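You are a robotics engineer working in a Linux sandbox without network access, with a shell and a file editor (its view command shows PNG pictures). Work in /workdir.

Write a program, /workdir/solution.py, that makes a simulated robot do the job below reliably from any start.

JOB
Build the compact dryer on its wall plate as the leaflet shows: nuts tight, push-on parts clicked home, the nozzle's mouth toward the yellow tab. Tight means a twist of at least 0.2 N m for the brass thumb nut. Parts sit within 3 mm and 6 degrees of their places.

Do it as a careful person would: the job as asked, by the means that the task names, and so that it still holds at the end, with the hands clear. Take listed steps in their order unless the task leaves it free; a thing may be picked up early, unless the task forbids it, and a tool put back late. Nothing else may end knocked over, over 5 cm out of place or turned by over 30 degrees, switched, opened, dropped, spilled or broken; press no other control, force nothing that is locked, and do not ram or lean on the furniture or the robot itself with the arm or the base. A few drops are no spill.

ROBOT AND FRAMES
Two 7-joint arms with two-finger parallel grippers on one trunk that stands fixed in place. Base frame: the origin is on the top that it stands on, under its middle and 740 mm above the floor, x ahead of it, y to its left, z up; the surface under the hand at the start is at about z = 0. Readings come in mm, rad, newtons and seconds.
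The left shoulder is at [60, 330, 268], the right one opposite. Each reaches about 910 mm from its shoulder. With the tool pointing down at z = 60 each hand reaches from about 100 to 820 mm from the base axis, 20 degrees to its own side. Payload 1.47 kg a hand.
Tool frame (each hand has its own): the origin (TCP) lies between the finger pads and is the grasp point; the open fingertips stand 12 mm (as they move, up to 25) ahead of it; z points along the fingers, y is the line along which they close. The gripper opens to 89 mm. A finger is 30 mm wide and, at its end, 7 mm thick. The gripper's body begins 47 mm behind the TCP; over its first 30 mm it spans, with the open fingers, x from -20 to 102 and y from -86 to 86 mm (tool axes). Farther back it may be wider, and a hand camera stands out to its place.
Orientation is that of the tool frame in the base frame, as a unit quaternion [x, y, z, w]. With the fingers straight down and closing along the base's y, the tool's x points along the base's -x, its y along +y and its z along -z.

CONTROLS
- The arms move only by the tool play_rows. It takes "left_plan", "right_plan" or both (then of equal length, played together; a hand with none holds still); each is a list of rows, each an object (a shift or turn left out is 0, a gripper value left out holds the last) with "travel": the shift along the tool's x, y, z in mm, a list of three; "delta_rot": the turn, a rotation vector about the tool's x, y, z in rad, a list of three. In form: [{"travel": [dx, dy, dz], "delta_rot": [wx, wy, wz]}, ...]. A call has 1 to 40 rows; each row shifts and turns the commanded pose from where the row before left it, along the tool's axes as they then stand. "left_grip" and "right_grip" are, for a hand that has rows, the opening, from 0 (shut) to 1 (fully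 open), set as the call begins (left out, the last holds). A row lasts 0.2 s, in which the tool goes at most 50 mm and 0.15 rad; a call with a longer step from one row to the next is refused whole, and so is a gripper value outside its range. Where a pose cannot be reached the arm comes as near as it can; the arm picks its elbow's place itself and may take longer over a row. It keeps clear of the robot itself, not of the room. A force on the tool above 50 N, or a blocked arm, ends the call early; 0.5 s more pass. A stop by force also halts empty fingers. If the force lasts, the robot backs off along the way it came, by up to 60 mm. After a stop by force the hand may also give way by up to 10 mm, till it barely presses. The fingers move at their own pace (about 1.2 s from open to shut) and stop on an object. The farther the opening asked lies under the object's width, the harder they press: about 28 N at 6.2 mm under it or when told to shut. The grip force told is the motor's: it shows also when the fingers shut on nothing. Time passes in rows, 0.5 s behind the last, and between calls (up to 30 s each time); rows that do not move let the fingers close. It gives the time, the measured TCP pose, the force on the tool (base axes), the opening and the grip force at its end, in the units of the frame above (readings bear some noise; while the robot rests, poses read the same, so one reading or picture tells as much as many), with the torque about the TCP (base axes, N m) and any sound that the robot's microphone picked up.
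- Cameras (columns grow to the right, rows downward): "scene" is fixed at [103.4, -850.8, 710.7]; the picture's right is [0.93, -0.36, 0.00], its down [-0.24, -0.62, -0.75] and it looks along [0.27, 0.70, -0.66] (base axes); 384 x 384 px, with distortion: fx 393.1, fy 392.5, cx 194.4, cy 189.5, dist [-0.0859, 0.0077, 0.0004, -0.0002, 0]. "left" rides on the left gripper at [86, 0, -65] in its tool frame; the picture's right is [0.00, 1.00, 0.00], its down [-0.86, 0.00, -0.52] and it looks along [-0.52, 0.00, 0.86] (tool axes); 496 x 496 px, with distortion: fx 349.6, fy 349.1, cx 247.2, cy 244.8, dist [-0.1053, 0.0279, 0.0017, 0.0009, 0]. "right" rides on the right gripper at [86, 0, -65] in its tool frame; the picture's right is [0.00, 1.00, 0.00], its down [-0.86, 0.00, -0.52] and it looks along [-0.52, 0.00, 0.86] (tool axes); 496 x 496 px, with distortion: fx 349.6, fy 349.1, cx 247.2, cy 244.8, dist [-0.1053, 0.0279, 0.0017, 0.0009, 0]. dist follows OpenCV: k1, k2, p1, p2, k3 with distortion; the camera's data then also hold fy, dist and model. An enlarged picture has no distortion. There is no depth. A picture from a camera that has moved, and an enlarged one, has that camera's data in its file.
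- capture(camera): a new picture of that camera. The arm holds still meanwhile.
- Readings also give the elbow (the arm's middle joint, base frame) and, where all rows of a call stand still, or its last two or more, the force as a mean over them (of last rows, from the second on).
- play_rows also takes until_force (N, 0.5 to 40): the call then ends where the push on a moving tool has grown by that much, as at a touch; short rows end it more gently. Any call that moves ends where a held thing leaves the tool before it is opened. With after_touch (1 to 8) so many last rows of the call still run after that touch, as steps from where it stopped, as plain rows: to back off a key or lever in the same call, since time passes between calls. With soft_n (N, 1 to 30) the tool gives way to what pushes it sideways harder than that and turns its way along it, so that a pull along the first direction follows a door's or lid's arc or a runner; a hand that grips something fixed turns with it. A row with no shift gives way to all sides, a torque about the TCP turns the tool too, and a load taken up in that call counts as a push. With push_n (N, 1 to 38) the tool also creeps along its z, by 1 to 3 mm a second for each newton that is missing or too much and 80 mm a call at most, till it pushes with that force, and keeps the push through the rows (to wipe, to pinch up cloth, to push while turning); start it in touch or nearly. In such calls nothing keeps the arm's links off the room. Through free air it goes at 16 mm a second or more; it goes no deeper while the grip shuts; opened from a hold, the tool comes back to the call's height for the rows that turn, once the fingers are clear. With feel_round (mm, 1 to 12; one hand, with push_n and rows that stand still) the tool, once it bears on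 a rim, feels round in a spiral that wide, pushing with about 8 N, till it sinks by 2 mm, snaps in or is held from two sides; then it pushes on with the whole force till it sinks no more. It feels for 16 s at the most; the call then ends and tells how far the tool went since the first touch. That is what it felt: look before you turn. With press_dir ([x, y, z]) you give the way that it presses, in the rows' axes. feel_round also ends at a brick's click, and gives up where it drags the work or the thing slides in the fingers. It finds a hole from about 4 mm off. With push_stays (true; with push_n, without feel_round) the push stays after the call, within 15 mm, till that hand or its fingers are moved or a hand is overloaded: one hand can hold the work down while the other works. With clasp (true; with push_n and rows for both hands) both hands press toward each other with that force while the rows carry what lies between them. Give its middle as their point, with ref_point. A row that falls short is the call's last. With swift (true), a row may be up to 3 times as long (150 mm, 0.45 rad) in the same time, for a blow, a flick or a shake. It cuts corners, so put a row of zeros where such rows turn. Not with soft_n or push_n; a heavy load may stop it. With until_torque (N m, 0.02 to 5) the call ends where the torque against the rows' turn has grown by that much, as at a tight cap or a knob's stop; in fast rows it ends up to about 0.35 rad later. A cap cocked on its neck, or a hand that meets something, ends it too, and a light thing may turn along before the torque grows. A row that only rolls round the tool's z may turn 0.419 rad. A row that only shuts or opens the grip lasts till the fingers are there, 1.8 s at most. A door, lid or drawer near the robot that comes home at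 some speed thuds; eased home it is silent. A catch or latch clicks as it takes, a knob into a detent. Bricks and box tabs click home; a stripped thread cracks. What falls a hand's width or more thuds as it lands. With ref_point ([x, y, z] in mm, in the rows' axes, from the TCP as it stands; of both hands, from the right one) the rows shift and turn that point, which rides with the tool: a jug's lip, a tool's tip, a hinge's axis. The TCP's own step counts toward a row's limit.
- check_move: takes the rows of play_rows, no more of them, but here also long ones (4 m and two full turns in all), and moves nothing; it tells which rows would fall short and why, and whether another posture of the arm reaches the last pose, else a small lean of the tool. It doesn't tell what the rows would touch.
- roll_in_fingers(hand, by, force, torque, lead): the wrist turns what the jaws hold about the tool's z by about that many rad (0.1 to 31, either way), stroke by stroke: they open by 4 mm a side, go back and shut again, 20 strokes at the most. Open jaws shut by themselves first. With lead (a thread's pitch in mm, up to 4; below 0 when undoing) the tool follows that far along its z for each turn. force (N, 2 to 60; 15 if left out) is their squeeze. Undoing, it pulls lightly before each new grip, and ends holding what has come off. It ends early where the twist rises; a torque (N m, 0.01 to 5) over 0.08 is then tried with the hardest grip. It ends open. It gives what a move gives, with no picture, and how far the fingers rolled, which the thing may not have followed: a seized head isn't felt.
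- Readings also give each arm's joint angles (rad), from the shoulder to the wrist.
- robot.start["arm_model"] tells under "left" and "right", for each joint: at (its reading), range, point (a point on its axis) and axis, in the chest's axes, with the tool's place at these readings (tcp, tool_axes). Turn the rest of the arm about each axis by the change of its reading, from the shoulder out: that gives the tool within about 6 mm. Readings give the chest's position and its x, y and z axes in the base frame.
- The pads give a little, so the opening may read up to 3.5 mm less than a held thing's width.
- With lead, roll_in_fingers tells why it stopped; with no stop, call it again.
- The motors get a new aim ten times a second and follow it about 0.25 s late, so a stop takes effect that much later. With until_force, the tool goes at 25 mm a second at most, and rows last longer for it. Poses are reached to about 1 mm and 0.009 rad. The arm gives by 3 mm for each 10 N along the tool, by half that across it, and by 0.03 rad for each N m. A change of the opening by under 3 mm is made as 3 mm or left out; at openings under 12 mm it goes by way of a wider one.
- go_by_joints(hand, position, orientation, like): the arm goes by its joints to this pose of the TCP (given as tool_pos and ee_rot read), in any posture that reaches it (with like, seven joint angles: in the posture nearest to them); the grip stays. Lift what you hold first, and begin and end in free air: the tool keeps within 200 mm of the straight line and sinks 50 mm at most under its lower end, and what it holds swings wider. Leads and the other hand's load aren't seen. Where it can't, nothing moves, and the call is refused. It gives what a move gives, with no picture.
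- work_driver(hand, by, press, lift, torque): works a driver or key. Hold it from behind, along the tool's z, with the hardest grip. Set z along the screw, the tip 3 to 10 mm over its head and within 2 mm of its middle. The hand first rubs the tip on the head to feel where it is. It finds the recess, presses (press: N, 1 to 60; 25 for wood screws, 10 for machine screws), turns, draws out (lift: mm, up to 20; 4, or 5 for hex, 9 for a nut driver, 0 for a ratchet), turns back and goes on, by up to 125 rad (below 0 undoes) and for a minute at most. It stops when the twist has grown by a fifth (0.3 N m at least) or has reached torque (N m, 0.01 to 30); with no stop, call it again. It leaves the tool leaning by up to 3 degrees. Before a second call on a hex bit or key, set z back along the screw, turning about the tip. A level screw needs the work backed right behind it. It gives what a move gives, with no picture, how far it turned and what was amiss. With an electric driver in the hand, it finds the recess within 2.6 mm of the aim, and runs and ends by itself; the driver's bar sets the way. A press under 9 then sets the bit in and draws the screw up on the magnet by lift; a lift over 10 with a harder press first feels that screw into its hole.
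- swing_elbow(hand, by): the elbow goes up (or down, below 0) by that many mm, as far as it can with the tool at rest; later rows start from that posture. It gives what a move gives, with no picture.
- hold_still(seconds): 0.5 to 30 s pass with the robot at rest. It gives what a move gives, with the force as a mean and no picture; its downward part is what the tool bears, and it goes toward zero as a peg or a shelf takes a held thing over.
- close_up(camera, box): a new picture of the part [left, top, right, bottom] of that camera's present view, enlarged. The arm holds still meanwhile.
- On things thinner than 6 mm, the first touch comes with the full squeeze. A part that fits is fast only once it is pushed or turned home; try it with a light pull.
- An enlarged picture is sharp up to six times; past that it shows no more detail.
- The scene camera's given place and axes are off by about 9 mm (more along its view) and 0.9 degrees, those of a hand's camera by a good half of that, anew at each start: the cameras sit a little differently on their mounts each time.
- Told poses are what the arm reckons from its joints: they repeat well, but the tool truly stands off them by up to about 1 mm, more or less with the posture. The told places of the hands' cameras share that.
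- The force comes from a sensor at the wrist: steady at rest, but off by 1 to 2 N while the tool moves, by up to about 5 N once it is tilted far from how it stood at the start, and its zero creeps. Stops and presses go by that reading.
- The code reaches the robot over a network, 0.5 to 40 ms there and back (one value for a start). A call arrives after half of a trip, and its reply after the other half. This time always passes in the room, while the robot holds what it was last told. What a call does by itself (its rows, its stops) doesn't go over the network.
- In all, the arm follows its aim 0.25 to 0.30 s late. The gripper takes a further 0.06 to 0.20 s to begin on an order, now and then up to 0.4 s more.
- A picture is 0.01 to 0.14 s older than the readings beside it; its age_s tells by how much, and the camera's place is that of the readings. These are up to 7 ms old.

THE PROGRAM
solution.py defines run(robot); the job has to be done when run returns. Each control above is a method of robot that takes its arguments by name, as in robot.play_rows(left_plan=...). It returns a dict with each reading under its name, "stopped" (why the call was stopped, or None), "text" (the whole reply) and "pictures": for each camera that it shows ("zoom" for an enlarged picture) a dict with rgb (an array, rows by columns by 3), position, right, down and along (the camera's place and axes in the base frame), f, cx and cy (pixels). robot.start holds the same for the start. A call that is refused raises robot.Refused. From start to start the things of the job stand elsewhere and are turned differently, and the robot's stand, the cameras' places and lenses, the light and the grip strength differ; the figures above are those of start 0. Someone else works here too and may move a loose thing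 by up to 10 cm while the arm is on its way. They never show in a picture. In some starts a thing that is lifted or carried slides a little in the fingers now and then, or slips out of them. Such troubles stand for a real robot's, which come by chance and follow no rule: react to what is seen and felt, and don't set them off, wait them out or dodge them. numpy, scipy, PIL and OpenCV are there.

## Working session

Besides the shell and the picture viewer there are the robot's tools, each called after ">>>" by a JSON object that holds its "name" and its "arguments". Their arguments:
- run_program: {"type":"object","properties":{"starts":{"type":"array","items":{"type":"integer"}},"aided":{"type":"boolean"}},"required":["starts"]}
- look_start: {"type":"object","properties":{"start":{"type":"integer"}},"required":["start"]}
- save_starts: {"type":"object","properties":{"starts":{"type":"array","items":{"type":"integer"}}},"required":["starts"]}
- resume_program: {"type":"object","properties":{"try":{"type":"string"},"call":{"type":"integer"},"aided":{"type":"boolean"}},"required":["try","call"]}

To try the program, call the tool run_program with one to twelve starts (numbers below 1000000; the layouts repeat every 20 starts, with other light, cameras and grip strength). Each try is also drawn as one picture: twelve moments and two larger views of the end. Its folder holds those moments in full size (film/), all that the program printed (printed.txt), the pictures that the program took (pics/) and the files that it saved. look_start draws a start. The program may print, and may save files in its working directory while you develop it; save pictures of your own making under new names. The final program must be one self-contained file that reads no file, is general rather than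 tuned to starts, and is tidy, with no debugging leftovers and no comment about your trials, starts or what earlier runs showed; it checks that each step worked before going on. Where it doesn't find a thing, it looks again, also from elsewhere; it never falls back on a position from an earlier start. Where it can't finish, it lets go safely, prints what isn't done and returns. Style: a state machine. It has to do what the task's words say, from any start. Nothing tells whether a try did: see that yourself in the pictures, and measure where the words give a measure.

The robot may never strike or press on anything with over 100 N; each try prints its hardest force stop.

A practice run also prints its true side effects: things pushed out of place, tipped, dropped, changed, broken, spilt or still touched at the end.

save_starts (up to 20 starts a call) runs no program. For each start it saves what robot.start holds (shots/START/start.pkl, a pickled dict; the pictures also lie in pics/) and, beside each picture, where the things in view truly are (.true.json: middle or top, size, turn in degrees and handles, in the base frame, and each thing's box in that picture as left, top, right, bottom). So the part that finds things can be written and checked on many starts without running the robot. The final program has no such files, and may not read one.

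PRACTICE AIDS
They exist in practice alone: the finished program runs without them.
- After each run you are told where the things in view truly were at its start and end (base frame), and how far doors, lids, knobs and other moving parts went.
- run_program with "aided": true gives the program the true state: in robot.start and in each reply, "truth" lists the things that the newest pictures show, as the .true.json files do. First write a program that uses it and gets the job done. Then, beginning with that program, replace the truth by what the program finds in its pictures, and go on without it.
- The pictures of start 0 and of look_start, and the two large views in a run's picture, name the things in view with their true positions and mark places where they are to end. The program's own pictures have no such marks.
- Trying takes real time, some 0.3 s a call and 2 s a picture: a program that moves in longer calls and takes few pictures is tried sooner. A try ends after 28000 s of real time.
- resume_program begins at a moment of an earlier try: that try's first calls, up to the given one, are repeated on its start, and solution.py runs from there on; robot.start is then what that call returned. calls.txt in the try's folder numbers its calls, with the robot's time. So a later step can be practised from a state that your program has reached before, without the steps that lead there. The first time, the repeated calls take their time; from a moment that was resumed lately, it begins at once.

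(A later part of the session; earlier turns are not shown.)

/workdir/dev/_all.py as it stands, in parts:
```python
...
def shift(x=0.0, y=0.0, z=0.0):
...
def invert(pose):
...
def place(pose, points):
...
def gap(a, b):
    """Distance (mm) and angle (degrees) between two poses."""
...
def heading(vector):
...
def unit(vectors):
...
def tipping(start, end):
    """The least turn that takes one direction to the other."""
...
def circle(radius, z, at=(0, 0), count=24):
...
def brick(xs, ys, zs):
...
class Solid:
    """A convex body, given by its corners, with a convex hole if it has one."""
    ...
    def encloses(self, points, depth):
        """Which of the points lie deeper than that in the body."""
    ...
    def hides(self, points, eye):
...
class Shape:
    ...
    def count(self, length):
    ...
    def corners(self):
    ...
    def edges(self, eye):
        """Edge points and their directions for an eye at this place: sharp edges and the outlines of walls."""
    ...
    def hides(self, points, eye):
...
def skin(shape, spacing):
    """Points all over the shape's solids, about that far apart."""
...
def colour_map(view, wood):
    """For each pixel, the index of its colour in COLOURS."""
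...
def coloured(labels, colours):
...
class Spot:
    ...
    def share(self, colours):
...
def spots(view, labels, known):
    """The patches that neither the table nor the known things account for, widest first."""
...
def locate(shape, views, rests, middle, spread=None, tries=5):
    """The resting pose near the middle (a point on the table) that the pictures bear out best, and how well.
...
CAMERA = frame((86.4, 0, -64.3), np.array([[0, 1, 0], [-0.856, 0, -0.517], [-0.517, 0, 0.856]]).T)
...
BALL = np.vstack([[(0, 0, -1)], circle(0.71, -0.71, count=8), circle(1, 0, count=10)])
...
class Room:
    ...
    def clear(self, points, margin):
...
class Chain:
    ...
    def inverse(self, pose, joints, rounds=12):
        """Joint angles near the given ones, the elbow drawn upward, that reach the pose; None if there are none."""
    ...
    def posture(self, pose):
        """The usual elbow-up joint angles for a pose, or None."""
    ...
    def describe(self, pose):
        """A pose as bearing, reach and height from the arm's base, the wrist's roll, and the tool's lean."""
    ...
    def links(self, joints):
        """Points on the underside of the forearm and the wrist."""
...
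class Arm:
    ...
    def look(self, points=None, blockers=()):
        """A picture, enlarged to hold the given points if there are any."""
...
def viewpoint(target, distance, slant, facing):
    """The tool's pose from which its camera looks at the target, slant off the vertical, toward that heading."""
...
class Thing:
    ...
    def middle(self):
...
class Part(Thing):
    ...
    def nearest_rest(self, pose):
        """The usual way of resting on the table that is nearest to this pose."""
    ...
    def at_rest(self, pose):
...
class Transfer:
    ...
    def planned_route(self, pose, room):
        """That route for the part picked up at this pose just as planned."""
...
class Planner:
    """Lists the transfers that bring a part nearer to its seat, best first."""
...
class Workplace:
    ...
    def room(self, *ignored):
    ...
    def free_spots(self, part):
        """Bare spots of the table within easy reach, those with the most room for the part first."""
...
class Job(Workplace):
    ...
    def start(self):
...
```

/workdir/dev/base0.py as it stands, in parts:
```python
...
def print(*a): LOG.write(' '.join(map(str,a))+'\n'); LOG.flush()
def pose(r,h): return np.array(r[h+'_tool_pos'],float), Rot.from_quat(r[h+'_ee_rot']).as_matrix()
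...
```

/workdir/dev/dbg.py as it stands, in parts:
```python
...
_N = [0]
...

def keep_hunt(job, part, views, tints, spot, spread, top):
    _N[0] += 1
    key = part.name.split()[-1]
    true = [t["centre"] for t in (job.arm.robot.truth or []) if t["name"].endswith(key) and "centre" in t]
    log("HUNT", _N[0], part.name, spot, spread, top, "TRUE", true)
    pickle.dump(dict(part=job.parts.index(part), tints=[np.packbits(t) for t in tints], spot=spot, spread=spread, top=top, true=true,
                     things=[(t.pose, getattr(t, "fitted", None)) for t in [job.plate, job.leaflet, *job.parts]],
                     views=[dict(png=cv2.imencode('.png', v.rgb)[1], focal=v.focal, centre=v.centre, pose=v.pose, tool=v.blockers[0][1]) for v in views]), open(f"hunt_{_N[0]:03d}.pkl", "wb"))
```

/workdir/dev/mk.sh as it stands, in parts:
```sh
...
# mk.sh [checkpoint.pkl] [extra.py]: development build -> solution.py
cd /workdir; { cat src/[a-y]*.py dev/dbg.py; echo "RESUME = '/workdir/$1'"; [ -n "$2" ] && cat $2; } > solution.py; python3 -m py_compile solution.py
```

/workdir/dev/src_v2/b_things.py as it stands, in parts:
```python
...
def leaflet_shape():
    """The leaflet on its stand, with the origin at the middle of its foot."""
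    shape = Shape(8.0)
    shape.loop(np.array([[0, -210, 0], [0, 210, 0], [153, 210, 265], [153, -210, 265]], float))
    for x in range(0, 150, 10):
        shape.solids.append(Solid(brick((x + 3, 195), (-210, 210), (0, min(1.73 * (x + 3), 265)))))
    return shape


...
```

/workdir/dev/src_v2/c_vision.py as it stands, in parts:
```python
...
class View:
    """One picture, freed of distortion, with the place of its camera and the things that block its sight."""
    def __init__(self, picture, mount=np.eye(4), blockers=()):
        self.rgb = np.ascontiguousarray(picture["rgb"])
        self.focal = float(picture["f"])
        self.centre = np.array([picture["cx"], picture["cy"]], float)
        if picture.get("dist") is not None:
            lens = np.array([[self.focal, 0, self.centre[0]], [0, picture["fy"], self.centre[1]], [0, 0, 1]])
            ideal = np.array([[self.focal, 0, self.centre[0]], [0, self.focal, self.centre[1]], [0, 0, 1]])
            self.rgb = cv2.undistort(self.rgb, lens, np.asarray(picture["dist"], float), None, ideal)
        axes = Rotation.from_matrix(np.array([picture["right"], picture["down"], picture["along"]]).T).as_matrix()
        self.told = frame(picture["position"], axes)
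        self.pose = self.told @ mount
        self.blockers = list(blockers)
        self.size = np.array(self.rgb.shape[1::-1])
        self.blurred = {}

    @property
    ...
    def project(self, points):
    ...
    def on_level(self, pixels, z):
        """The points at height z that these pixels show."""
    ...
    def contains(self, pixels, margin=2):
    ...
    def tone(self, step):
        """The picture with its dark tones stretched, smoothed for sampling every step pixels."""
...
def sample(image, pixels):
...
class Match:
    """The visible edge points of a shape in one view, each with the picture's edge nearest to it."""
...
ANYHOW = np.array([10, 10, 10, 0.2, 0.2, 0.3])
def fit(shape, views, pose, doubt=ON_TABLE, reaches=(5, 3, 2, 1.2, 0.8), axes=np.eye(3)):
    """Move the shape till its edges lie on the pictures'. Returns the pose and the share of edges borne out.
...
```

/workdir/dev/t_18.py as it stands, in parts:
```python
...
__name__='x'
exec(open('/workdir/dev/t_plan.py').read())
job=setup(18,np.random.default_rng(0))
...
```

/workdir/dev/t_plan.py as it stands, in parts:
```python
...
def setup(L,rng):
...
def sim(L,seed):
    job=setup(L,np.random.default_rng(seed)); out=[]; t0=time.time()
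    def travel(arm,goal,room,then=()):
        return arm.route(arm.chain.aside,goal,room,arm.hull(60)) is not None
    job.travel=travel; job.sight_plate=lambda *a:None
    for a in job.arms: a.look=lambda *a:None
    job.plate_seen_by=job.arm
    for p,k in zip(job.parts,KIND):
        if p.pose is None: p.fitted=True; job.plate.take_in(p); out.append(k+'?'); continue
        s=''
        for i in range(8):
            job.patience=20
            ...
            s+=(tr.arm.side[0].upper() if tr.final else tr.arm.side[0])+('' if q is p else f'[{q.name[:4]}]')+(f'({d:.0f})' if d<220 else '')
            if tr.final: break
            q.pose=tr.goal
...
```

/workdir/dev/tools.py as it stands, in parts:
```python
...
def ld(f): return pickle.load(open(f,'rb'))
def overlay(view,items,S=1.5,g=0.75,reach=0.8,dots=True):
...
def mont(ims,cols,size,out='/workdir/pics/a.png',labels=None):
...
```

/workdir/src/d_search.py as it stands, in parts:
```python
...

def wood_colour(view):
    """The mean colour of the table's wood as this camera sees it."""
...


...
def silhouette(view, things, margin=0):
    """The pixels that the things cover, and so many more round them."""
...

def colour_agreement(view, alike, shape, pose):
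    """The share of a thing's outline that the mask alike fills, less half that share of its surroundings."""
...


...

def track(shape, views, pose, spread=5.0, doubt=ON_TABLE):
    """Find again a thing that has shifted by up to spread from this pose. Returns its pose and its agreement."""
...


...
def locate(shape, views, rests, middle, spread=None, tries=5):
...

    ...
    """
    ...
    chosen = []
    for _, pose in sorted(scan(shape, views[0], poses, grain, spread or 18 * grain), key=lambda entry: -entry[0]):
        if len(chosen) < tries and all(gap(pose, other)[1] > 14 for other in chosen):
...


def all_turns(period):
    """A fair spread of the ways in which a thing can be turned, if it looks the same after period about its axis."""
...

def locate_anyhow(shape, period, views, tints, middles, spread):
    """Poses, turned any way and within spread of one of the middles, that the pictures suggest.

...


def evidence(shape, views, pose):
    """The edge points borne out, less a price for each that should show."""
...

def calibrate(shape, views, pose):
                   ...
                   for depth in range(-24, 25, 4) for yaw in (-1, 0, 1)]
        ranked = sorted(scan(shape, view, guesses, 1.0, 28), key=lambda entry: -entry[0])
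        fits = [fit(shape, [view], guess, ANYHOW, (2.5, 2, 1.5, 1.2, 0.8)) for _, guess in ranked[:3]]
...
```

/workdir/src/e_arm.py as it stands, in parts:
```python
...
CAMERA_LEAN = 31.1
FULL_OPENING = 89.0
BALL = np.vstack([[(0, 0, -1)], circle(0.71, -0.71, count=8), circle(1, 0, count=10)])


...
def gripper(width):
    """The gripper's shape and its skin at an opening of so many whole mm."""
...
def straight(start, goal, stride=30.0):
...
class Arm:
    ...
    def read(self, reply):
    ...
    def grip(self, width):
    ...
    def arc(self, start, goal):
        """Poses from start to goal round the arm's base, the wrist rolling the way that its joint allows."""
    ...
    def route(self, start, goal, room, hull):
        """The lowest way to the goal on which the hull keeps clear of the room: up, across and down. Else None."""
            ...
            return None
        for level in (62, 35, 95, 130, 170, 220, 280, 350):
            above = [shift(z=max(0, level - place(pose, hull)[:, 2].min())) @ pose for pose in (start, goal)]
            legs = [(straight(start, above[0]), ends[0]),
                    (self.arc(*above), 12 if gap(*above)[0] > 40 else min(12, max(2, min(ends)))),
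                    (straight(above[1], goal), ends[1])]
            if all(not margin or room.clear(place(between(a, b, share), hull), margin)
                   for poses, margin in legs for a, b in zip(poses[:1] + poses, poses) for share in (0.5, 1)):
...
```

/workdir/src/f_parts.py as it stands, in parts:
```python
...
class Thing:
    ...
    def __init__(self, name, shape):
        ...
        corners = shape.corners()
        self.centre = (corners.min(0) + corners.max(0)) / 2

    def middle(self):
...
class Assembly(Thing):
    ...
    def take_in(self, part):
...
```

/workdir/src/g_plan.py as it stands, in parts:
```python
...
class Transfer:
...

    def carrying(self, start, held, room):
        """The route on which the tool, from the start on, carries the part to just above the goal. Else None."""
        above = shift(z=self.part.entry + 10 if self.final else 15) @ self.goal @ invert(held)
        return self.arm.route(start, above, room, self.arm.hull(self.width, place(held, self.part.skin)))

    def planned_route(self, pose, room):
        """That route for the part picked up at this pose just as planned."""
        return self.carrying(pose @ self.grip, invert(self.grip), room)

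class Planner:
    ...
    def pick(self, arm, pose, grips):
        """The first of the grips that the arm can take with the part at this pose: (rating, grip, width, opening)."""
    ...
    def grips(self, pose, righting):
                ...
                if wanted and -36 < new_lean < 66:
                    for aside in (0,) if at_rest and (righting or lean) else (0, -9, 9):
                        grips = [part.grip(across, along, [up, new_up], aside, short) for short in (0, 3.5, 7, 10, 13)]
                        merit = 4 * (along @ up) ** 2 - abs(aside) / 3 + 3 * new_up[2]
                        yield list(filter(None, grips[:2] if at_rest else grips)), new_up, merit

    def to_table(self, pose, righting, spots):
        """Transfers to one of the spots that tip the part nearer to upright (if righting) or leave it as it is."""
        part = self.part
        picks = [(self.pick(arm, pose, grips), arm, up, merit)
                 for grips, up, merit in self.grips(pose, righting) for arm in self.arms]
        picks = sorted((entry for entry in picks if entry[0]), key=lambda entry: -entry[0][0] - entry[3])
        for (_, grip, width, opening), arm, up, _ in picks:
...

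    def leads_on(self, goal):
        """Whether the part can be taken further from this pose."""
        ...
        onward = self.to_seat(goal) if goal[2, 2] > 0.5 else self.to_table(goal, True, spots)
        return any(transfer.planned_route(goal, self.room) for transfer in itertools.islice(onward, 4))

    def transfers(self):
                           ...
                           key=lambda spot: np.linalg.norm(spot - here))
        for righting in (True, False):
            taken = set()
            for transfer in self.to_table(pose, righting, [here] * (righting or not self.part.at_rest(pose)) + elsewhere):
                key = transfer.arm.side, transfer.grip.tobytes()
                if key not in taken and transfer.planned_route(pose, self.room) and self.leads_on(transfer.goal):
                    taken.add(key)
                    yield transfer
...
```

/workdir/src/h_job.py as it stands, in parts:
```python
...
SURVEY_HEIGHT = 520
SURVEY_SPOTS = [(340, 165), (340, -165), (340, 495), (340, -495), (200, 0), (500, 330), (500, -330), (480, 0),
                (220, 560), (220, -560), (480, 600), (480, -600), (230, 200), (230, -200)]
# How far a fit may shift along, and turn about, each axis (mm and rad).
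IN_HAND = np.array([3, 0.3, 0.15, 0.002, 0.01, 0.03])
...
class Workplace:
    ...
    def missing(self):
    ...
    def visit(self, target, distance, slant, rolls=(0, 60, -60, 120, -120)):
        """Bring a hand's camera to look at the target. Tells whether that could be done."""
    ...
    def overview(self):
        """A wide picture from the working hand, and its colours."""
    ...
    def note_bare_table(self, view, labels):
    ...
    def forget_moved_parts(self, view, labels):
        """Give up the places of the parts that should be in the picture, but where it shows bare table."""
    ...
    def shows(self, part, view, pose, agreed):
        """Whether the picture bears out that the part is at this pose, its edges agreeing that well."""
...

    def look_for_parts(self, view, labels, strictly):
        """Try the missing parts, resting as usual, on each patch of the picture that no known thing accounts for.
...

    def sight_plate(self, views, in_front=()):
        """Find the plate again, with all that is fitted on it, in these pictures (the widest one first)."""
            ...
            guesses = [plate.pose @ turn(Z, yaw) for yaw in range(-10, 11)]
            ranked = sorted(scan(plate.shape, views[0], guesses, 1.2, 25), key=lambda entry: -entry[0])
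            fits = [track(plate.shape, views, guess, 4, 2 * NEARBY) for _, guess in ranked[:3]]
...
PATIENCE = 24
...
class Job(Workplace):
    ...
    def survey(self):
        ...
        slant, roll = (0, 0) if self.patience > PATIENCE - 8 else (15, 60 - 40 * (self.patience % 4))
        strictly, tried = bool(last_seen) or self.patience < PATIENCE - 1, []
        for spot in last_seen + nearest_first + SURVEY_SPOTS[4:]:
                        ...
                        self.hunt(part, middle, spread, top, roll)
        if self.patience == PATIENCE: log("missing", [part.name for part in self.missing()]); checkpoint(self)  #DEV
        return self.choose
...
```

```bash
cd /workdir; cp -r src dev/src_v3; python3 - <<'E'
import re
def sub(f,a,b,n=1):
    s=open(f).read(); assert s.count(a)>=1,(f,a); open(f,'w').write(s.replace(a,b) if n==0 else s.replace(a,b,n))
sub('src/b_things.py','''    """The leaflet on its stand, with the origin at the middle of its foot."""''','''    """The leaflet on its stand and the wall behind it, with the origin at the middle of the leaflet's foot."""''')
sub('src/b_things.py','''(0, min(1.73 * (x + 3), 265)))))
''','''(0, min(1.73 * (x + 3), 265)))))
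    shape.solids.append(Solid(brick((185, 400), (-1000, 1000), (0, 600))))
''')
# planner: more grips for parts at rest
sub('src/g_plan.py','''                    for aside in (0,) if at_rest and (righting or lean) else (0, -9, 9):
                        grips = [part.grip(across, along, [up, new_up], aside, short) for short in (0, 3.5, 7, 10, 13)]
                        merit = 4 * (along @ up) ** 2 - abs(aside) / 3 + 3 * new_up[2]
                        yield list(filter(None, grips[:2] if at_rest else grips)), new_up, merit
''','''                    asides, shorts = ((0,), (0, 3.5)) if at_rest and righting else ((0, -9, 9), (0, 3.5, 7, 10, 13))
                    for aside in asides:
                        grips = (part.grip(across, along, [up, new_up], aside, short) for short in shorts)
                        yield filter(None, grips), new_up, 4 * (along @ up) ** 2 - abs(aside) / 3 + 3 * new_up[2]
''')
sub('src/g_plan.py','''        picks = [(self.pick(arm, pose, grips), arm, up, merit)
                 for grips, up, merit in self.grips(pose, righting) for arm in self.arms]
''','''        picks = [(self.pick(arm, pose, grips), arm, up, merit)
                 for arm in self.arms for grips, up, merit in self.grips(pose, righting)]
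''')
sub('src/e_arm.py','''        for level in (62, 35, 95, 130, 170, 220, 280, 350):
            above = [shift(z=max(0, level - place(pose, hull)[:, 2].min())) @ pose for pose in (start, goal)]
            legs = [(straight(start, above[0]), ends[0]),
                    (self.arc(*above), 12 if gap(*above)[0] > 40 else min(12, max(2, min(ends)))),
                    (straight(above[1], goal), ends[1])]
''','''        for level, detour in itertools.product((62, 35, 95, 130, 170, 220, 280, 350), (0, 60, 130)):
            above = [shift(z=max(0, level - place(pose, hull)[:, 2].min())) @ pose for pose in (start, goal)]
            inward = [shift(x=np.clip(OPEN_TABLE - pose[0, 3], -detour, detour)) @ pose for pose in above]
            legs = [(straight(start, above[0]) + straight(above[0], inward[0]), ends[0]),
                    (self.arc(*inward), 12 if gap(*inward)[0] > 40 else min(12, max(2, min(ends)))),
                    (straight(inward[1], above[1]) + straight(above[1], goal), ends[1])]
''')
sub('src/e_arm.py','''FULL_OPENING = 89.0
''','''FULL_OPENING = 89.0
OPEN_TABLE = 340.0  # the x, midway between the trunk and the leaflet, toward which routes swerve
''')
E
grep -n "def route" -A22 src/e_arm.py
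```

```text
243:    def route(self, start, goal, room, hull):
244-        """The lowest way to the goal on which the hull keeps clear of the room: up, across and down. Else None."""
245-        ends = [min(12, room.clearance(place(pose, hull))) for pose in (start, goal)]
246-        if not ends[1]:
247-            return None
248-        for level, detour in itertools.product((62, 35, 95, 130, 170, 220, 280, 350), (0, 60, 130)):
249-            above = [shift(z=max(0, level - place(pose, hull)[:, 2].min())) @ pose for pose in (start, goal)]
250-            inward = [shift(x=np.clip(OPEN_TABLE - pose[0, 3], -detour, detour)) @ pose for pose in above]
251-            legs = [(straight(start, above[0]) + straight(above[0], inward[0]), ends[0]),
252-                    (self.arc(*inward), 12 if gap(*inward)[0] > 40 else min(12, max(2, min(ends)))),
253-                    (straight(inward[1], above[1]) + straight(above[1], goal), ends[1])]
254-            if all(not margin or room.clear(place(between(a, b, share), hull), margin)
255-                   for poses, margin in legs for a, b in zip(poses[:1] + poses, poses) for share in (0.5, 1)):
256-                poses = [pose for leg, _ in legs for pose in leg]
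257-                if self.reaches(poses, room):
258-                    return [b for a, b in zip([start] + poses, poses) if max(gap(a, b)) > 0.05] or [goal]
259-        return None
260-
261-    def reaches(self, poses, room):
262-        joints = self.chain.posture(poses[0])
263-        for pose in poses:
264-            joints = None if joints is None else self.chain.inverse(pose, joints)
265-            if joints is None or not room.clear(self.chain.links(joints), 12):
```

```bash
cd /workdir; python3 - <<'E'
def sub(f,a,b,n=1):
    s=open(f).read(); assert s.count(a)>=1,(f,a); open(f,'w').write(s.replace(a,b) if n==0 else s.replace(a,b,n))
sub('src/e_arm.py','''            legs = [(straight(start, above[0]) + straight(above[0], inward[0]), ends[0]),
''','''            legs = [(straight(start, above[0]), ends[0]), (straight(above[0], inward[0]), max(2, ends[0])),
''')
sub('dev/t_plan.py','''            if tr.final: break''','''            rt=tr.planned_route(q.pose,job.room(q)); hi=max(place(a@invert(tr.grip),q.skin)[:,2].min() for a in rt)
            if hi>140: s+=f'^{hi:.0f}'
            if tr.final: break''')
E
(python3 dev/t_plan.py 0 18 17 13 3 1 6 8 15 12 9 > /tmp/p1.txt 2>&1 &) ; python3 dev/t_plan.py 1 18 17 0 2 4 5 7 10 11 14 16 19 > /tmp/p2.txt 2>&1; sleep 20; cat /tmp/p1.txt /tmp/p2.txt
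```

```text
18 0 51s fuse:rlR term:r^220L time:R moto:L capa:rL fan:rL hous:R nut:lR nut:R heat:llR filt:R cove:L butt:L nozz:lL
17 0 57s fuse:ll^220L term:ll^170L time:lrl^220L moto:l(219)L capa:L fan:lL hous:R nut:R nut:lL heat:lL filt:R cove:L^170 butt:R(198) nozz:L
13 0 32s fuse? term:lR time:rR moto:lL capa:R fan:L hous:L nut:L nut:R heat:llL filt:L cove:L butt:rL nozz:L
3 0 58s fuse:rr^220R term:rrL time:rrlR moto:R capa:R fan:rR hous:R nut:lR nut:lR heat:lrr^281R filt:L cove:L butt:L nozz:R
1 0 23s fuse:r^280R term:r^220R time:rr^220R moto:R capa:L(199) fan:R hous:R nut:R nut:R heater? filt:rR cove:L butt:R nozz:R
6 0 24s fuse:lL term:lL time:lR moto:L capa:L fan:L hous:R nut:L nut:L heat:lr^280L filt:L(212) cove:L butt:lL nozz:L
8 0 11s fuse:rlR term:rR time:rR moto:R capa:L fan:R hous:R nut:R nut:R heat:llL filt:L cove:L butt:L nozz:lL
15 0 22s fuse:l^350L term:llR time:r^220R moto:R capa:L fan:lR hous:R nut:R nut:L heat:lL filt:L cove:L butt:L nozz:lL
12 0 35s fuse:lr^280R term:rr^220R time:r^280R moto:R capa:R fan:L hous:R nut:rR nut:R heat:llL filt:R cove:L butt:L nozz:rR
9 0 36s fuse:lr^280R term:rl(200)R time:r^280R moto:lR capa:R fan:R hous:R nut:R nut:L(211) heat:rL filt:R cove:L butt:L nozz:R(185)
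18 1 50s fuse:rlR term:llL time:R moto:L capa:rL fan:rL hous:R nut:lR nut:R heat:llR filt:R cove:L butt:L nozz:lL
17 1 44s fuse:lR term:lR time:lR moto:l(219)L capa:L fan:lL hous:R nut:R nut:lL heat:llL filt:R cove:L^170 butt:R(198) nozz:L
0 1 51s fuse:lR term:rrL time:rL moto:L capa:R fan:L hous:R nut:rR nut:lR heat:ll^220R filt:R cove:L butt:R(195) nozz:rL
2 1 39s fuse:rrL term:llR time:rrL moto:R capa:L fan:lL hous:R nut:L nut:R heat:L filt:R cove:L butt:R nozz:lL
4 1 26s fuse:lL term:rlR time:llR moto:R capa:lL fan:R hous:R nut:R nut:L heat:l^280L filt:R cove:L butt:R(202) nozz:lL
5 1 40s fuse:rrL term:rlR time:lR motor? capa:R fan:R hous:R nut:lL nut:R heat:llL filt:rR cove:L butt:L nozz:R
7 1 10s fuse:rlL terminal? timer? moto:L capa:R fan:L hous:L nut:R nut:L heat:lrL filt:R cove:L butt:L nozz:L
10 1 27s fuse:llR term:lR time:lR moto:L capa:L fan:R hous:R nut:R nut:L heat:ll^281L filt:R cove:L butt:lL nozz:lL
11 1 26s fuse? term:rrL time:r^280R moto:R capacitor? fan:R hous:R nut:R nut:L heat:rlL filt:lR cove:L butt:R nozz:rL
14 1 15s fuse:r(216)lR term:rrR time:lR moto:L capa:L fan:R hous:R nut:R nut:R heat:l^350R filt:L cove:L butt:L nozz:r(216)L
16 1 12s fuse:lR term:lL time:ll^220L moto:L capa:L(216) fan:R hous:R nut:R nut:L heat:l^170L filt:R cove:L butt:L nozz:R(214)
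19 1 54s fuse:rlR terminal? time:lR moto:lR capa:R fan:R hous:R nut:R nut? heat:llR filt:rR cove:L butt:L nozz:rL
```

```bash
cd /workdir; python3 - <<'E'
def sub(f,a,b,n=1):
    s=open(f).read(); assert s.count(a)>=1,(f,a); open(f,'w').write(s.replace(a,b) if n==0 else s.replace(a,b,n))
sub('src/e_arm.py','''    def route(self, start, goal, room, hull):
        """The lowest way to the goal on which the hull keeps clear of the room: up, across and down. Else None."""''',
'''    def route(self, start, goal, room, hull, levels=LOW_LEVELS + HIGH_LEVELS):
        """A low way to the goal on which the hull keeps clear of the room: up, across and down. Else None."""''')
sub('src/e_arm.py','''itertools.product((62, 35, 95, 130, 170, 220, 280, 350), (0, 60, 130))''','''itertools.product(levels, (0, 60, 130))''')
sub('src/e_arm.py','''toward which routes swerve
''','''toward which routes swerve
LOW_LEVELS, HIGH_LEVELS = (62, 35, 95, 130), (170, 220, 280, 350)
''')
sub('src/g_plan.py','''    def carrying(self, start, held, room):''','''    def carrying(self, start, held, room, levels=LOW_LEVELS + HIGH_LEVELS):''')
sub('src/g_plan.py','''place(held, self.part.skin)))

    def planned_route(self, pose, room):''','''place(held, self.part.skin)), levels)

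    def planned_route(self, pose, room, levels=LOW_LEVELS + HIGH_LEVELS):''')
sub('src/g_plan.py','''invert(self.grip), room)''','''invert(self.grip), room, levels)''')
sub('src/g_plan.py','''        for righting in (True, False):
            taken = set()
            for transfer in self.to_table(pose, righting, [here] * (righting or not self.part.at_rest(pose)) + elsewhere):
                key = transfer.arm.side, transfer.grip.tobytes()
                if key not in taken and transfer.planned_route(pose, self.room) and self.leads_on(transfer.goal):
''','''        for righting, levels in itertools.product((True, False), (LOW_LEVELS, HIGH_LEVELS)):
            taken, may_stay = set(), righting or not self.part.at_rest(pose)
            for transfer in self.to_table(pose, righting, [here] * may_stay + elsewhere):
                key = transfer.arm.side, transfer.grip.tobytes()
                if key not in taken and transfer.planned_route(pose, self.room, levels) and self.leads_on(transfer.goal):
''')
E
(python3 dev/t_plan.py 0 18 17 13 3 1 6 8 15 12 9 > /tmp/p1.txt 2>&1 &) ; python3 dev/t_plan.py 1 18 17 0 2 4 5 7 10 11 14 16 19 > /tmp/p2.txt 2>&1; sleep 20; cat /tmp/p1.txt /tmp/p2.txt
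```

```text
18 0 51s fuse:rlR term:lL time:R moto:L capa:rL fan:rL hous:R nut:lR nut:R heat:llR filt:R cove:L butt:L nozz:lL
17 0 56s fuse:llR term:llR time:lrlR moto:l(219)L capa:L fan:lL hous:R nut:R nut:lL heat:lL filt:R cove:L^170 butt:R(198) nozz:L
13 0 33s fuse? term:lR time:rR moto:lL capa:R fan:L hous:L nut:L nut:R heat:llL filt:L cove:L butt:rL nozz:L
3 0 65s fuse:rlR term:rrL time:rrlR moto:R capa:R fan:rR hous:R nut:lR nut:lR heat:lrlR filt:L cove:L butt:L nozz:R
1 0 24s fuse:rR term:rR time:rrR moto:R capa:L(199) fan:R hous:R nut:R nut:R heater? filt:rR cove:L butt:R nozz:R
6 0 22s fuse:lL term:lL time:lR moto:L capa:L fan:L hous:R nut:L nut:L heat:lrL filt:L(212) cove:L butt:lL nozz:L
8 0 14s fuse:rlR term:rR time:rR moto:R capa:L fan:R hous:R nut:R nut:R heat:llL filt:L cove:L butt:L nozz:lL
15 0 23s fuse:l^350L term:llR time:rR moto:R capa:L fan:lR hous:R nut:R nut:L heat:lL filt:L cove:L butt:L nozz:lL
12 0 37s fuse:lrR term:rlL time:r^280R moto:R capa:R fan:L hous:R nut:rR nut:R heat:llL filt:R cove:L butt:L nozz:rR
9 0 37s fuse:lrR term:rl(200)R time:rR moto:lR capa:R fan:R hous:R nut:R nut:L(211) heat:rL filt:R cove:L butt:L nozz:R(185)
18 1 51s fuse:rlR term:llL time:R moto:L capa:rL fan:rL hous:R nut:lR nut:R heat:llR filt:R cove:L butt:L nozz:lL
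17 1 46s fuse:lR term:lR time:lR moto:l(219)L capa:L fan:lL hous:R nut:R nut:lL heat:llL filt:R cove:L^170 butt:R(198) nozz:L
0 1 51s fuse:lR term:rrL time:rL moto:L capa:R fan:L hous:R nut:rR nut:lR heat:llR filt:R cove:L butt:R(195) nozz:rL
2 1 42s fuse:rrL term:llR time:rrL moto:R capa:L fan:lL hous:R nut:L nut:R heat:L filt:R cove:L butt:R nozz:lL
4 1 31s fuse:lL term:rlR time:llR moto:R capa:lL fan:R hous:R nut:R nut:L heat:lL filt:R cove:L butt:R(202) nozz:lL
5 1 44s fuse:rrL term:rlR time:lR motor? capa:R fan:R hous:R nut:lL nut:R heat:llL filt:rR cove:L butt:L nozz:R
7 1 12s fuse:rlL terminal? timer? moto:L capa:R fan:L hous:L nut:R nut:L heat:lrL filt:R cove:L butt:L nozz:L
10 1 28s fuse:llR term:lR time:lR moto:L capa:L fan:R hous:R nut:R nut:L heat:llL filt:R cove:L butt:lL nozz:lL
11 1 29s fuse? term:rrL time:rL moto:R capacitor? fan:R hous:R nut:R nut:L heat:rlL filt:lR cove:L butt:R nozz:rL
14 1 15s fuse:r(216)lR term:rrR time:lR moto:L capa:L fan:R hous:R nut:R nut:R heat:lR filt:L cove:L butt:L nozz:r(216)L
16 1 12s fuse:lR term:lL time:llR moto:L capa:L(216) fan:R hous:R nut:R nut:L heat:lL filt:R cove:L butt:L nozz:R(214)
19 1 58s fuse:rlR terminal? time:lR moto:lR capa:R fan:R hous:R nut:R nut? heat:llR filt:rR cove:L butt:L nozz:rL
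```

```bash
cd /workdir; cat > dev/t_15.py <<'E'
import sys; sys.argv=sys.argv[:1]
__name__='x'
exec(open('/workdir/dev/t_plan.py').read())
job=setup(15,np.random.default_rng(0))
part=job.parts[0]; print(part.middle())
room=job.room(part); pl=Planner(job.arms,part,job.plate.pose@part.seat,room,job.free_spots(part))
print(pl.free_spots)
for tr in itertools.islice(pl.to_table(part.pose,True,[part.middle()*(1,1,0)]+pl.free_spots),14):
    arm=tr.arm; a=part.pose@tr.grip; b=tr.goal@tr.grip
    r=tr.planned_route(part.pose,room)
    print(arm.side,arm.chain.describe(a).round(1),arm.chain.describe(b).round(1), r and max(p[2,3] for p in r), pl.leads_on(tr.goal))
    hull=arm.hull(tr.width,place(invert(tr.grip),part.skin))
    ab=[shift(z=max(0, 62 - place(pose, hull)[:, 2].min())) @ pose for pose in (a,b)]
    ps=arm.arc(*ab); j=arm.chain.posture(ps[0]); out=''
    for p in ps:
        j=arm.chain.inverse(p,j) if j is not None else None
        out+=('H' if not room.clear(place(p,hull),12) else 'j' if j is None else 'L' if not room.clear(arm.chain.links(j),12) else '.')
    print('   ',out)
E
python3 dev/t_15.py
```

```text
[203.  26.   7.]
[array([360., 320.,   0.]), array([ 420., -240.,    0.]), array([420., 300.,   0.]), array([ 440., -300.,    0.]), array([340., 380.,   0.]), array([300., 480.,   0.]), array([ 380., -160.,    0.]), array([360., -80.,   0.]), array([340., 260.,   0.]), array([200.,  40.,   0.])]
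left [ -65.8  323.7   32.  -154.9    0.3   -0.6] [-57.8 649.2  29.6   1.2   0.   -1. ] None True
    ............HHHHHHjjjjjjjjjj
left [ -65.8  323.7   32.  -154.9    0.3   -0.6] [-55.3 566.   29.6 -40.2  -0.6  -0.7] 201.9841494071758 True
    ......jjjjjjjjjjHHHjjjjjjj
left [ -65.8  323.7   32.  -154.9    0.3   -0.6] [-53.9 483.1  29.6   1.8   0.   -1. ] 381.9841494071758 True
    ...............jjjjjjjjjjjjj
left [ -65.8  323.7   32.  -154.9    0.3   -0.6] [-51.  507.9  29.6 -91.1  -1.    0. ] 251.9841494071758 True
    .....jjjjjjjjjjjjjjjjjj
right [ 70.  388.1  32.   69.3  -0.6   0.2] [ 65.2 690.8  29.6   0.8   0.   -1. ] None True
    ...................jjj
right [ 70.  388.1  32.   69.3  -0.6   0.2] [ 64.6 628.   29.6   0.9   0.   -1. ] None True
    ..................jjjj
```

```bash
cd /workdir; python3 - <<'E'
def sub(f,a,b,n=1):
    s=open(f).read(); assert s.count(a)>=1,(f,a); open(f,'w').write(s.replace(a,b) if n==0 else s.replace(a,b,n))
sub('src/e_arm.py','LOW_LEVELS, HIGH_LEVELS = (62, 35, 95, 130), (170, 220, 280, 350)','LOW_LEVELS = (62, 35, 95, 130)\nALL_LEVELS = (*LOW_LEVELS, 170, 220, 280, 350)')
sub('src/e_arm.py','LOW_LEVELS + HIGH_LEVELS','ALL_LEVELS',0)
sub('src/g_plan.py','LOW_LEVELS + HIGH_LEVELS','ALL_LEVELS',0)
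sub('src/g_plan.py','''        for righting, levels in itertools.product((True, False), (LOW_LEVELS, HIGH_LEVELS)):''','''        for levels, righting in itertools.product((LOW_LEVELS, ALL_LEVELS), (True, False)):''')
sub('src/g_plan.py','''                if key not in taken and transfer.planned_route(pose, self.room, levels) and self.leads_on(transfer.goal):
''','''                if (key not in taken and transfer.planned_route(pose, self.room, levels)
                        and self.leads_on(transfer.goal, levels)):
''')
sub('src/g_plan.py','''    def leads_on(self, goal):''','''    def leads_on(self, goal, levels):''')
sub('src/g_plan.py','''transfer.planned_route(goal, self.room) for transfer in itertools.islice(onward, 4))''','''transfer.planned_route(goal, self.room, levels) for transfer in itertools.islice(onward, 5))''')

# ---- search: tint on the view, known edges left out, sunk poses
sub('src/c_vision.py','''        self.blurred = {}
''','''        self.blurred, self.tint = {}, None
''')
s=open('src/d_search.py').read()
a=s.index('def colour_agreement'); b=s.index('def track(')
s=s[:a]+'''def colour_agreement(view, tint, shape, pose):
    """The share of a thing's outline that the mask tint fills, less half that share of its surroundings."""
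    sighted = ~silhouette(view, view.blockers[:1], 3)
    margin = view.focal / np.linalg.norm(view.eye - pose[:3, 3])
    inside = silhouette(view, [(shape, pose)]) & sighted
    around = silhouette(view, [(shape, pose)], 7 * margin) & ~silhouette(view, [(shape, pose), *view.blockers], 2 * margin)
    return tint[inside].sum() / max(inside.sum(), 60) - 0.5 * tint[around].sum() / max(around.sum(), 1)


def edge_layer(along):
    """Which of eight directions lies across each of these directions of the picture."""
    return (np.arctan2(-along[:, 0], along[:, 1]) * 8 / np.pi).round().astype(int) % 8


@functools.lru_cache(maxsize=6)
def score_maps(view, step):
    """The picture shrunk by step: for each of eight directions, what an edge point across it scores.

    If the view has a tint (a mask of the colours looked for), the edges of known things count for nothing, and two
    more maps tell what a point within the outline and a point just outside it score.
    """
    size = np.ceil(view.size / step).astype(int)
    grid = np.dstack(np.meshgrid(np.arange(size[0]), np.arange(size[1]))) * step
    down, right = np.gradient(sample(view.tone(step), grid), axis=(0, 1))
    slopes = np.array([np.linalg.norm(right * np.cos(angle) + down * np.sin(angle), axis=2)
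                       for angle in np.arange(8) * np.pi / 8])
    maps = np.tanh((2 * (slopes - 0.7 * np.roll(slopes, 4, axis=0)) - Match.FAINT).clip(0) / Match.CLEAR) - 0.3
    if view.tint is None:
        return maps
    known = np.zeros(maps.shape, bool)
    for shape, pose in view.blockers[1:]:
        match = Match(view, shape, pose, 1.0)
        columns, rows = (match.targets / step).round().astype(int).clip(0, size - 1).T
        known[edge_layer(match.normals[:, ::-1] * (-1, 1)), rows, columns] = True
    maps[ndimage.maximum_filter(known, 3, mode="wrap") & (maps > 0)] = 0
    tint = sample(cv2.blur(np.float32(view.tint), (int(step + 0.5),) * 2), grid)
    return np.concatenate([maps, [1.5 * (tint - 1), -0.7 * tint]])


def outline_samples(pixels, margin):
    """Pixels well inside the outline of the given ones, and as many just outside it."""
    rays = circle(1, 0)[:, :2]
    middle = (pixels.min(0) + pixels.max(0)) / 2
    rim = pixels[((pixels - middle) @ rays.T).argmax(0)]
    rim = (rim + np.roll(rim, 2, axis=0)) / 2
    return (np.vstack([middle + share * (rim - middle) for share in (0.4, 0.85)]),
            np.vstack([rim + widths * margin * np.roll(rays, 1, axis=0) for widths in (1, 2)]))


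def scan(shape, view, poses, grain, spread):
    """Slide each pose over the table, in steps of grain up to spread; returns (score, best pose) for each."""
    step = max(1.0, round(8 * grain * view.focal / np.linalg.norm(view.eye - poses[0][:3, 3])) / 8)
    reach = int(spread / grain) + 1
    maps = np.pad(score_maps(view, step), ((0, 0), (reach + 1, reach + 1), (reach + 1, reach + 1)))
    windows = np.lib.stride_tricks.sliding_window_view(maps, (2 * reach + 1,) * 2, axis=(1, 2))
    results = []
    for pose in poses:
        eye = place(invert(pose), view.eye)
        points, tangents = shape.edges(eye)
        some = slice(None, None, len(points) // 260 + 1)
        shown = ~shape.hides(points[some], eye)
        world = place(pose, points[some][shown])
        pixels = view.project(world)
        layer = edge_layer(view.project(world + 0.1 * tangents[some][shown] @ pose[:3, :3].T) - pixels)
        if view.tint is not None:
            inner, outer = outline_samples(pixels, 3 * step)
            pixels, layer = np.vstack([pixels, inner, outer]), np.r_[layer, [8] * len(inner), [9] * len(outer)]
        inside = view.contains(pixels)
        columns, rows = (pixels[inside] / step).round().astype(int).T + 1
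        score = windows[layer[inside], rows, columns].sum(0)
        best = np.array(np.unravel_index(score.argmax(), score.shape))[::-1]
        middle = world.mean(0)
        moved = view.on_level(view.project(middle) + (best - reach) * step, middle[2]) - middle
        results.append((score.max(), shift(*moved) @ pose))
    return results


'''+s[b:]
a=s.index('def locate_anyhow'); b=s.index('def evidence(')
s=s[:a]+'''def sunk(points, things):
    """Which of the points lie within the table or one of the things."""
    inside = points[:, 2] < -1.5
    for shape, pose in things:
        local = place(invert(pose), points)
        for solid in shape.solids:
            inside |= solid.encloses(local, 1.5)
    return inside


def locate_anyhow(part, views, middles, spread):
    """The likeliest pose of a part, turned any way and within spread of one of the middles, and its merit.

    The first picture gives the line of sight and the turn, the others how far along that line it is.
    """
    shape, centre, things = part.shape, part.centre, views[0].blockers[1:]
    eye, grain, guesses = views[0].eye, max(1.2, part.size / 40), []
    for middle in middles:
        poses = [shift(*middle) @ axes @ shift(*-centre) for axes in all_turns(part.period)]
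        for score, pose in best_first(scan(shape, views[0], poses, grain, spread))[:150]:
            there = place(pose, centre)
            guesses.append((score, shift(*there) @ tipping(middle - eye, there - eye) @ shift(*-there) @ pose))
    chosen, ranked, rated = [], [], []
    for score, pose in best_first(guesses):
        near = [other for _, other in chosen if np.linalg.norm(place(pose - other, centre)) < 12]
        if len(chosen) < 50 and len(near) < 25 and all(gap(pose, other)[1] > 10 for other in near):
            chosen.append((score, pose))
    for score, pose in chosen:
        poses = [shift(*depth * unit(place(pose, centre) - eye)) @ pose for depth in np.arange(-36, 37, 2 * grain)]
        scores = sum(np.array([entry[0] for entry in scan(shape, view, poses, grain, grain / 2)]) for view in views[1:])
        samples = part.skin[::len(part.skin) // 25 + 1]
        buried = sunk(np.vstack([place(at, samples) for at in poses]), things).reshape(len(poses), -1).mean(1)
        scores -= 200 * buried
        ranked.append((score + scores.max(), poses[scores.argmax()]))
    for _, guess in best_first(ranked)[:16]:
        pose, agreed = fit(shape, views, guess, ANYHOW, grain * np.array([3, 2.2, 1.6, 1.1, 0.8, 0.6]))
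        tinted = np.mean([colour_agreement(view, view.tint, shape, pose) for view in views])
        log("hunt", agreed, tinted, sunk(place(pose, part.skin), things).mean(), evidence(shape, views, pose), place(pose, part.centre), pose[:3, 2])  #DEV
        rated.append((agreed + 0.3 * tinted - 2 * sunk(place(pose, part.skin), things).mean(), pose))
    return best_first(rated)[0][::-1]


'''+s[b:]
s=s.replace('''    for _, pose in sorted(scan(shape, views[0], poses, grain, spread or 18 * grain), key=lambda entry: -entry[0]):''','''    for _, pose in best_first(scan(shape, views[0], poses, grain, spread or 18 * grain)):''')
s=s.replace('''        ranked = sorted(scan(shape, view, guesses, 1.0, 28), key=lambda entry: -entry[0])''','''        ranked = best_first(scan(shape, view, guesses, 1.0, 28))''')
s=s.replace('''def wood_colour''','''def best_first(entries):
    """The entries, each a tuple that starts with a score, in falling order of that."""
    return sorted(entries, key=lambda entry: -entry[0])


def wood_colour''')
open('src/d_search.py','w').write(s)
sub('src/f_parts.py','''        self.centre = (corners.min(0) + corners.max(0)) / 2
''','''        self.centre, self.size = (corners.min(0) + corners.max(0)) / 2, np.ptp(corners, axis=0).max()
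''')
E
cat > dev/t_hunt.py <<'E'
exec(open('/workdir/dev/data.py').read())
import time
VERB=os.environ.get('V')
def log(*a):
    if VERB: print(*[np.round(x,2) if isinstance(x,(np.ndarray,float)) else x for x in a])
def show(*a): pass
class R:
    Refused=KeyError
    def __init__(s): s.start=ld('/workdir/shots/0/start.pkl')
def load_hunt(f):
    d=ld(f); job=Job(R())
    for t,(p,fitted) in zip([job.plate,job.leaflet,*job.parts],d['things']):
        t.pose=p
        if fitted: t.fitted=True; job.plate.take_in(t)
    views=[]
    for v,t in zip(d['views'],d['tints']):
        P=v['pose']; w=View(dict(rgb=cv2.imdecode(v['png'],1),f=v['focal'],cx=v['centre'][0],cy=v['centre'][1],position=P[:3,3],right=P[:3,0],down=P[:3,1],along=P[:3,2]),blockers=[(gripper(89)[0],v['tool']),*job.things()])
        w.tint=np.unpackbits(t)[:w.size.prod()].reshape(w.size[::-1]).astype(bool); views.append(w)
    part=job.parts[d['part']]
    middles=d.get('middles') if 'middles' in d else [d['spot']+h*Z for h in np.arange(25,d['top']+part.size/2,55)]
    return job,part,views,middles,d
if __name__=='__main__':
    ims=[]
    for f in sys.argv[1:]:
        job,part,views,middles,d=load_hunt(f); t0=time.time()
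        pose,merit=locate_anyhow(part,views,middles,d['spread'])
        c=place(pose,part.centre); e=min([np.linalg.norm(c-t) for t in d['true']] or [-1])
        print(f[5:],part.name,d['spread'],f'merit {merit:.2f} err {e:.1f}',c,pose[:3,2],f'{time.time()-t0:.0f}s',flush=True)
        ims+=[overlay(v,[(part.shape,pose)],1) for v in views]
    mont(ims[:12],3,400)
E
(python3 dev/t_hunt.py runs/024_start26/hunt_{055,071,132,156}.pkl runs/024_start22/hunt_075.pkl > /tmp/p1.txt 2>&1 &); python3 dev/t_hunt.py runs/024_start22/hunt_{091,171,243,301,369}.pkl; cat /tmp/p1.txt
```

```text
024_start22/hunt_091.pkl capacitor 125 merit 1.00 err 1.2 [310.53  46.97  29.43] [ 0.    0.01 -1.  ] 23s
024_start22/hunt_171.pkl capacitor 125 merit 1.08 err 0.9 [310.39  46.66  30.02] [-0.01  0.   -1.  ] 23s
024_start22/hunt_243.pkl capacitor 125 merit 1.01 err 1.6 [310.78  47.49  29.57] [-0.01  0.01 -1.  ] 25s
024_start22/hunt_301.pkl capacitor 125 merit 0.90 err 5.1 [310.04  46.76  35.  ] [ 0.03  0.01 -1.  ] 22s
024_start22/hunt_369.pkl capacitor 125 merit 1.01 err 1.2 [310.57  47.06  29.52] [-0.01  0.   -1.  ] 23s
024_start26/hunt_055.pkl timer 20 merit 1.06 err 3.1 [253.18 104.21  17.32] [0.47 0.88 0.05] 8s
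024_start26/hunt_071.pkl motor 125 merit 0.88 err 2.7 [403.88 208.2   36.78] [ 0.4  -0.38  0.84] 27s
024_start26/hunt_132.pkl fan 125 merit 0.93 err 3.2 [367.33 187.1   31.21] [-0.67 -0.48  0.56] 23s
024_start26/hunt_156.pkl thumb nut 125 merit 0.85 err 5.7 [358.26 169.85   8.63] [ 0.   -0.02 -1.  ] 29s
024_start22/hunt_075.pkl motor 125 merit 0.98 err 0.7 [404.71  72.38  37.55] [0.54 0.5  0.68] 26s
```

```bash
cd /workdir; python3 - <<'E'
def sub(f,a,b,n=1):
    s=open(f).read(); assert s.count(a)>=1,(f,a); open(f,'w').write(s.replace(a,b) if n==0 else s.replace(a,b,n))
f='src/h_job.py'; s=open(f).read()
a=s.index('    def look_for_parts'); b=s.index('    def sight_plate')
s=s[:a]+'''    def look_for_parts(self, strictly):
        """Take a wide picture, and try the missing parts, resting as usual, on each patch that nothing accounts for.

        Returns the patches that are left on this station's table, each as a part that it may be and its place.
        """
        view, labels = self.overview()
        self.note_bare_table(view, labels)
        self.forget_moved_parts(view, labels)
        left = []
        for spot in spots(view, labels, self.things()):
            middle = view.on_level(spot.pixel, 0.4 * min(spot.girth, 140)) * (1, 1, 0)
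            likely = [part for part in self.missing() if 0.5 < spot.girth / part.girth < 1.65
                      and spot.share(part.colours) > 0.6 and spot.share(part.colours[:1]) > 0.15]
            if likely and spot.stands_alone and np.linalg.norm(middle - self.plate.pose[:3, 3]) < 700:
                size = max(part.size for part in likely) * 0.7 + 10
                close = self.arm.look(middle + brick((-size, size), (-size, size), (0, 40)), self.things())
                fits = [(*locate(part.shape, [close], part.rests, middle)[::-1], part) for part in likely]
                for agreed, pose, part in best_first(fits):
                    if self.shows(part, close, pose, agreed) and (agreed > 0.72 or not strictly):
                        part.pose = pose
                        break
                else:
                    if middle[0] > 0 and -STATION_RIGHT < middle[1] - self.plate.pose[1, 3] < STATION_LEFT:
                        left += [(part, middle + 25 * Z, CLOSE_HUNT) for part in likely]
        return left

    def hiding_places(self):
        """For each lost part, the places near where it was last seen at which other things might hide it."""
        middle = place(self.plate.pose, 25 * Z)
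        for part in self.missing():
            if part.last_seen is not None:
                distance = np.linalg.norm((part.last_seen - middle)[:2])
                if distance < 280:
                    yield part, middle, WIDE_HUNT
                if distance > 120:
                    yield part, part.last_seen * (1, 1, 0) + 25 * Z, WIDE_HUNT

    def look_round(self, part, target, box, distance):
        """Pictures of the box from above and from two sides, those from which the least of the target is hidden."""
        def hidden(roll):
            facing = heading(target[:2] - self.arm.chain.base) + 180 + roll
            eye = (viewpoint(target, distance, 24, facing) @ CAMERA)[:3, 3]
            points = target + 8 * BALL + 6 * Z
            return sum(shape.hides(place(invert(at), points), place(invert(at), eye)).sum() for shape, at in self.things())

        views, rolls = [], [0, 60, -60, 120, -120]
        for slant in (0, 24, 24):
            if self.visit(target, distance, slant, rolls):
                views.append(self.arm.look(box, self.things()))
                views[-1].tint = coloured(colour_map(views[-1], self.arm.wood), part.colours)
            taken = self.arm.chain.describe(self.arm.pose)[3] if slant else np.inf
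            rolls = sorted((roll for roll in range(-135, 136, 15) if abs(roll - taken) > 70),
                           key=lambda roll: hidden(roll) + abs(abs(roll) - 75) / 30)
        return views

    def hunt(self, part, target, spread):
        """Look for a part that may lie any way within spread of the target; a wide hunt leads to a close one."""
        wide = spread > CLOSE_HUNT
        reach = spread + part.size / 2
        heights = np.arange(25, self.plate.shape.corners()[:, 2].max() + part.size / 2, 55) if wide else target[2:]
        middles = [np.r_[target[:2], height] for height in heights]
        box = brick(*zip(target[:2] - reach, target[:2] + reach), (heights[0] - 25, heights[-1] + 10))
        views = self.look_round(part, np.mean(middles, axis=0), box, 260 + spread)
        if len(views) < 2:
            return
        if wide and np.linalg.norm((target - self.plate.pose[:3, 3])[:2]) < 50:
            self.sight_plate(views)
            for view in views:
                view.blockers[1:] = self.things()
        keep_hunt(self, part, views, middles, spread)  #DEV
        pose, merit = locate_anyhow(part, views, middles, spread)
        log("hunted", part.name, merit, place(pose, part.centre), pose[:3, 2], part.at_rest(pose))  #DEV
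        for view in views: show("hunt", view, [(part.shape, pose)])  #DEV
        if wide and merit > 0.4:
            self.hunt(part, place(pose, part.centre), CLOSE_HUNT)
        elif merit > 0.62:
            part.pose = fit(part.shape, views, part.nearest_rest(pose))[0] if part.at_rest(pose) else pose

'''+s[b:]
a=s.index('        strictly, tried = '); b=s.index('        if self.patience == PATIENCE: log("missing"')
s=s[:a]+'''        strictly, hunted = bool(last_seen) or self.patience < PATIENCE - 1, []
        for spot in last_seen + nearest_first + SURVEY_SPOTS[4:]:
            if self.missing() and self.visit((*spot, 0), SURVEY_HEIGHT, slant, (roll, 0, 60, -60, 120, -120)):
                for part, target, spread in [*self.look_for_parts(strictly), *self.hiding_places()]:
                    again = any(other is part and np.linalg.norm(target - there) < 30 for other, there in hunted)
                    if strictly and part.pose is None and not again and len(hunted) < 8:
                        hunted.append((part, target))
                        self.hunt(part, target, spread)
'''+s[b:]
s=s.replace('''# How far a fit may shift''','''# How far the station reaches to each side of the plate, and how far from its target a hunt looks.
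STATION_LEFT, STATION_RIGHT = 460, 550
CLOSE_HUNT, WIDE_HUNT = 20, 125
# How far a fit may shift''')
s=s.replace('''            ranked = sorted(scan(plate.shape, views[0], guesses, 1.2, 25), key=lambda entry: -entry[0])''','''            ranked = best_first(scan(plate.shape, views[0], guesses, 1.2, 25))''')
open(f,'w').write(s)
s=open('dev/dbg.py').read()
a=s.index('def keep_hunt')
s=s[:a]+'''def keep_hunt(job, part, views, middles, spread):
    _N[0] += 1
    key = part.name.split()[-1]
    true = [t["centre"] for t in (job.arm.robot.truth or []) if t["name"].endswith(key) and "centre" in t]
    log("HUNT", _N[0], part.name, middles[0], spread, len(views), "TRUE", true)
    pickle.dump(dict(part=job.parts.index(part), tints=[np.packbits(v.tint) for v in views], middles=middles, spread=spread, true=true,
                     things=[(t.pose, getattr(t, "fitted", None)) for t in [job.plate, job.leaflet, *job.parts]],
                     views=[dict(png=cv2.imencode('.png', v.rgb)[1], focal=v.focal, centre=v.centre, pose=v.pose, tool=v.blockers[0][1]) for v in views]), open(f"hunt_{_N[0]:03d}.pkl", "wb"))
'''
open('dev/dbg.py','w').write(s)
E
grep -n "sight_plate" src/h_job.py
```

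```text
191:            self.sight_plate(views)
203:    def sight_plate(self, views, in_front=()):
379:            self.sight_plate([arm.look()])
485:        self.sight_plate(views, in_front)
```

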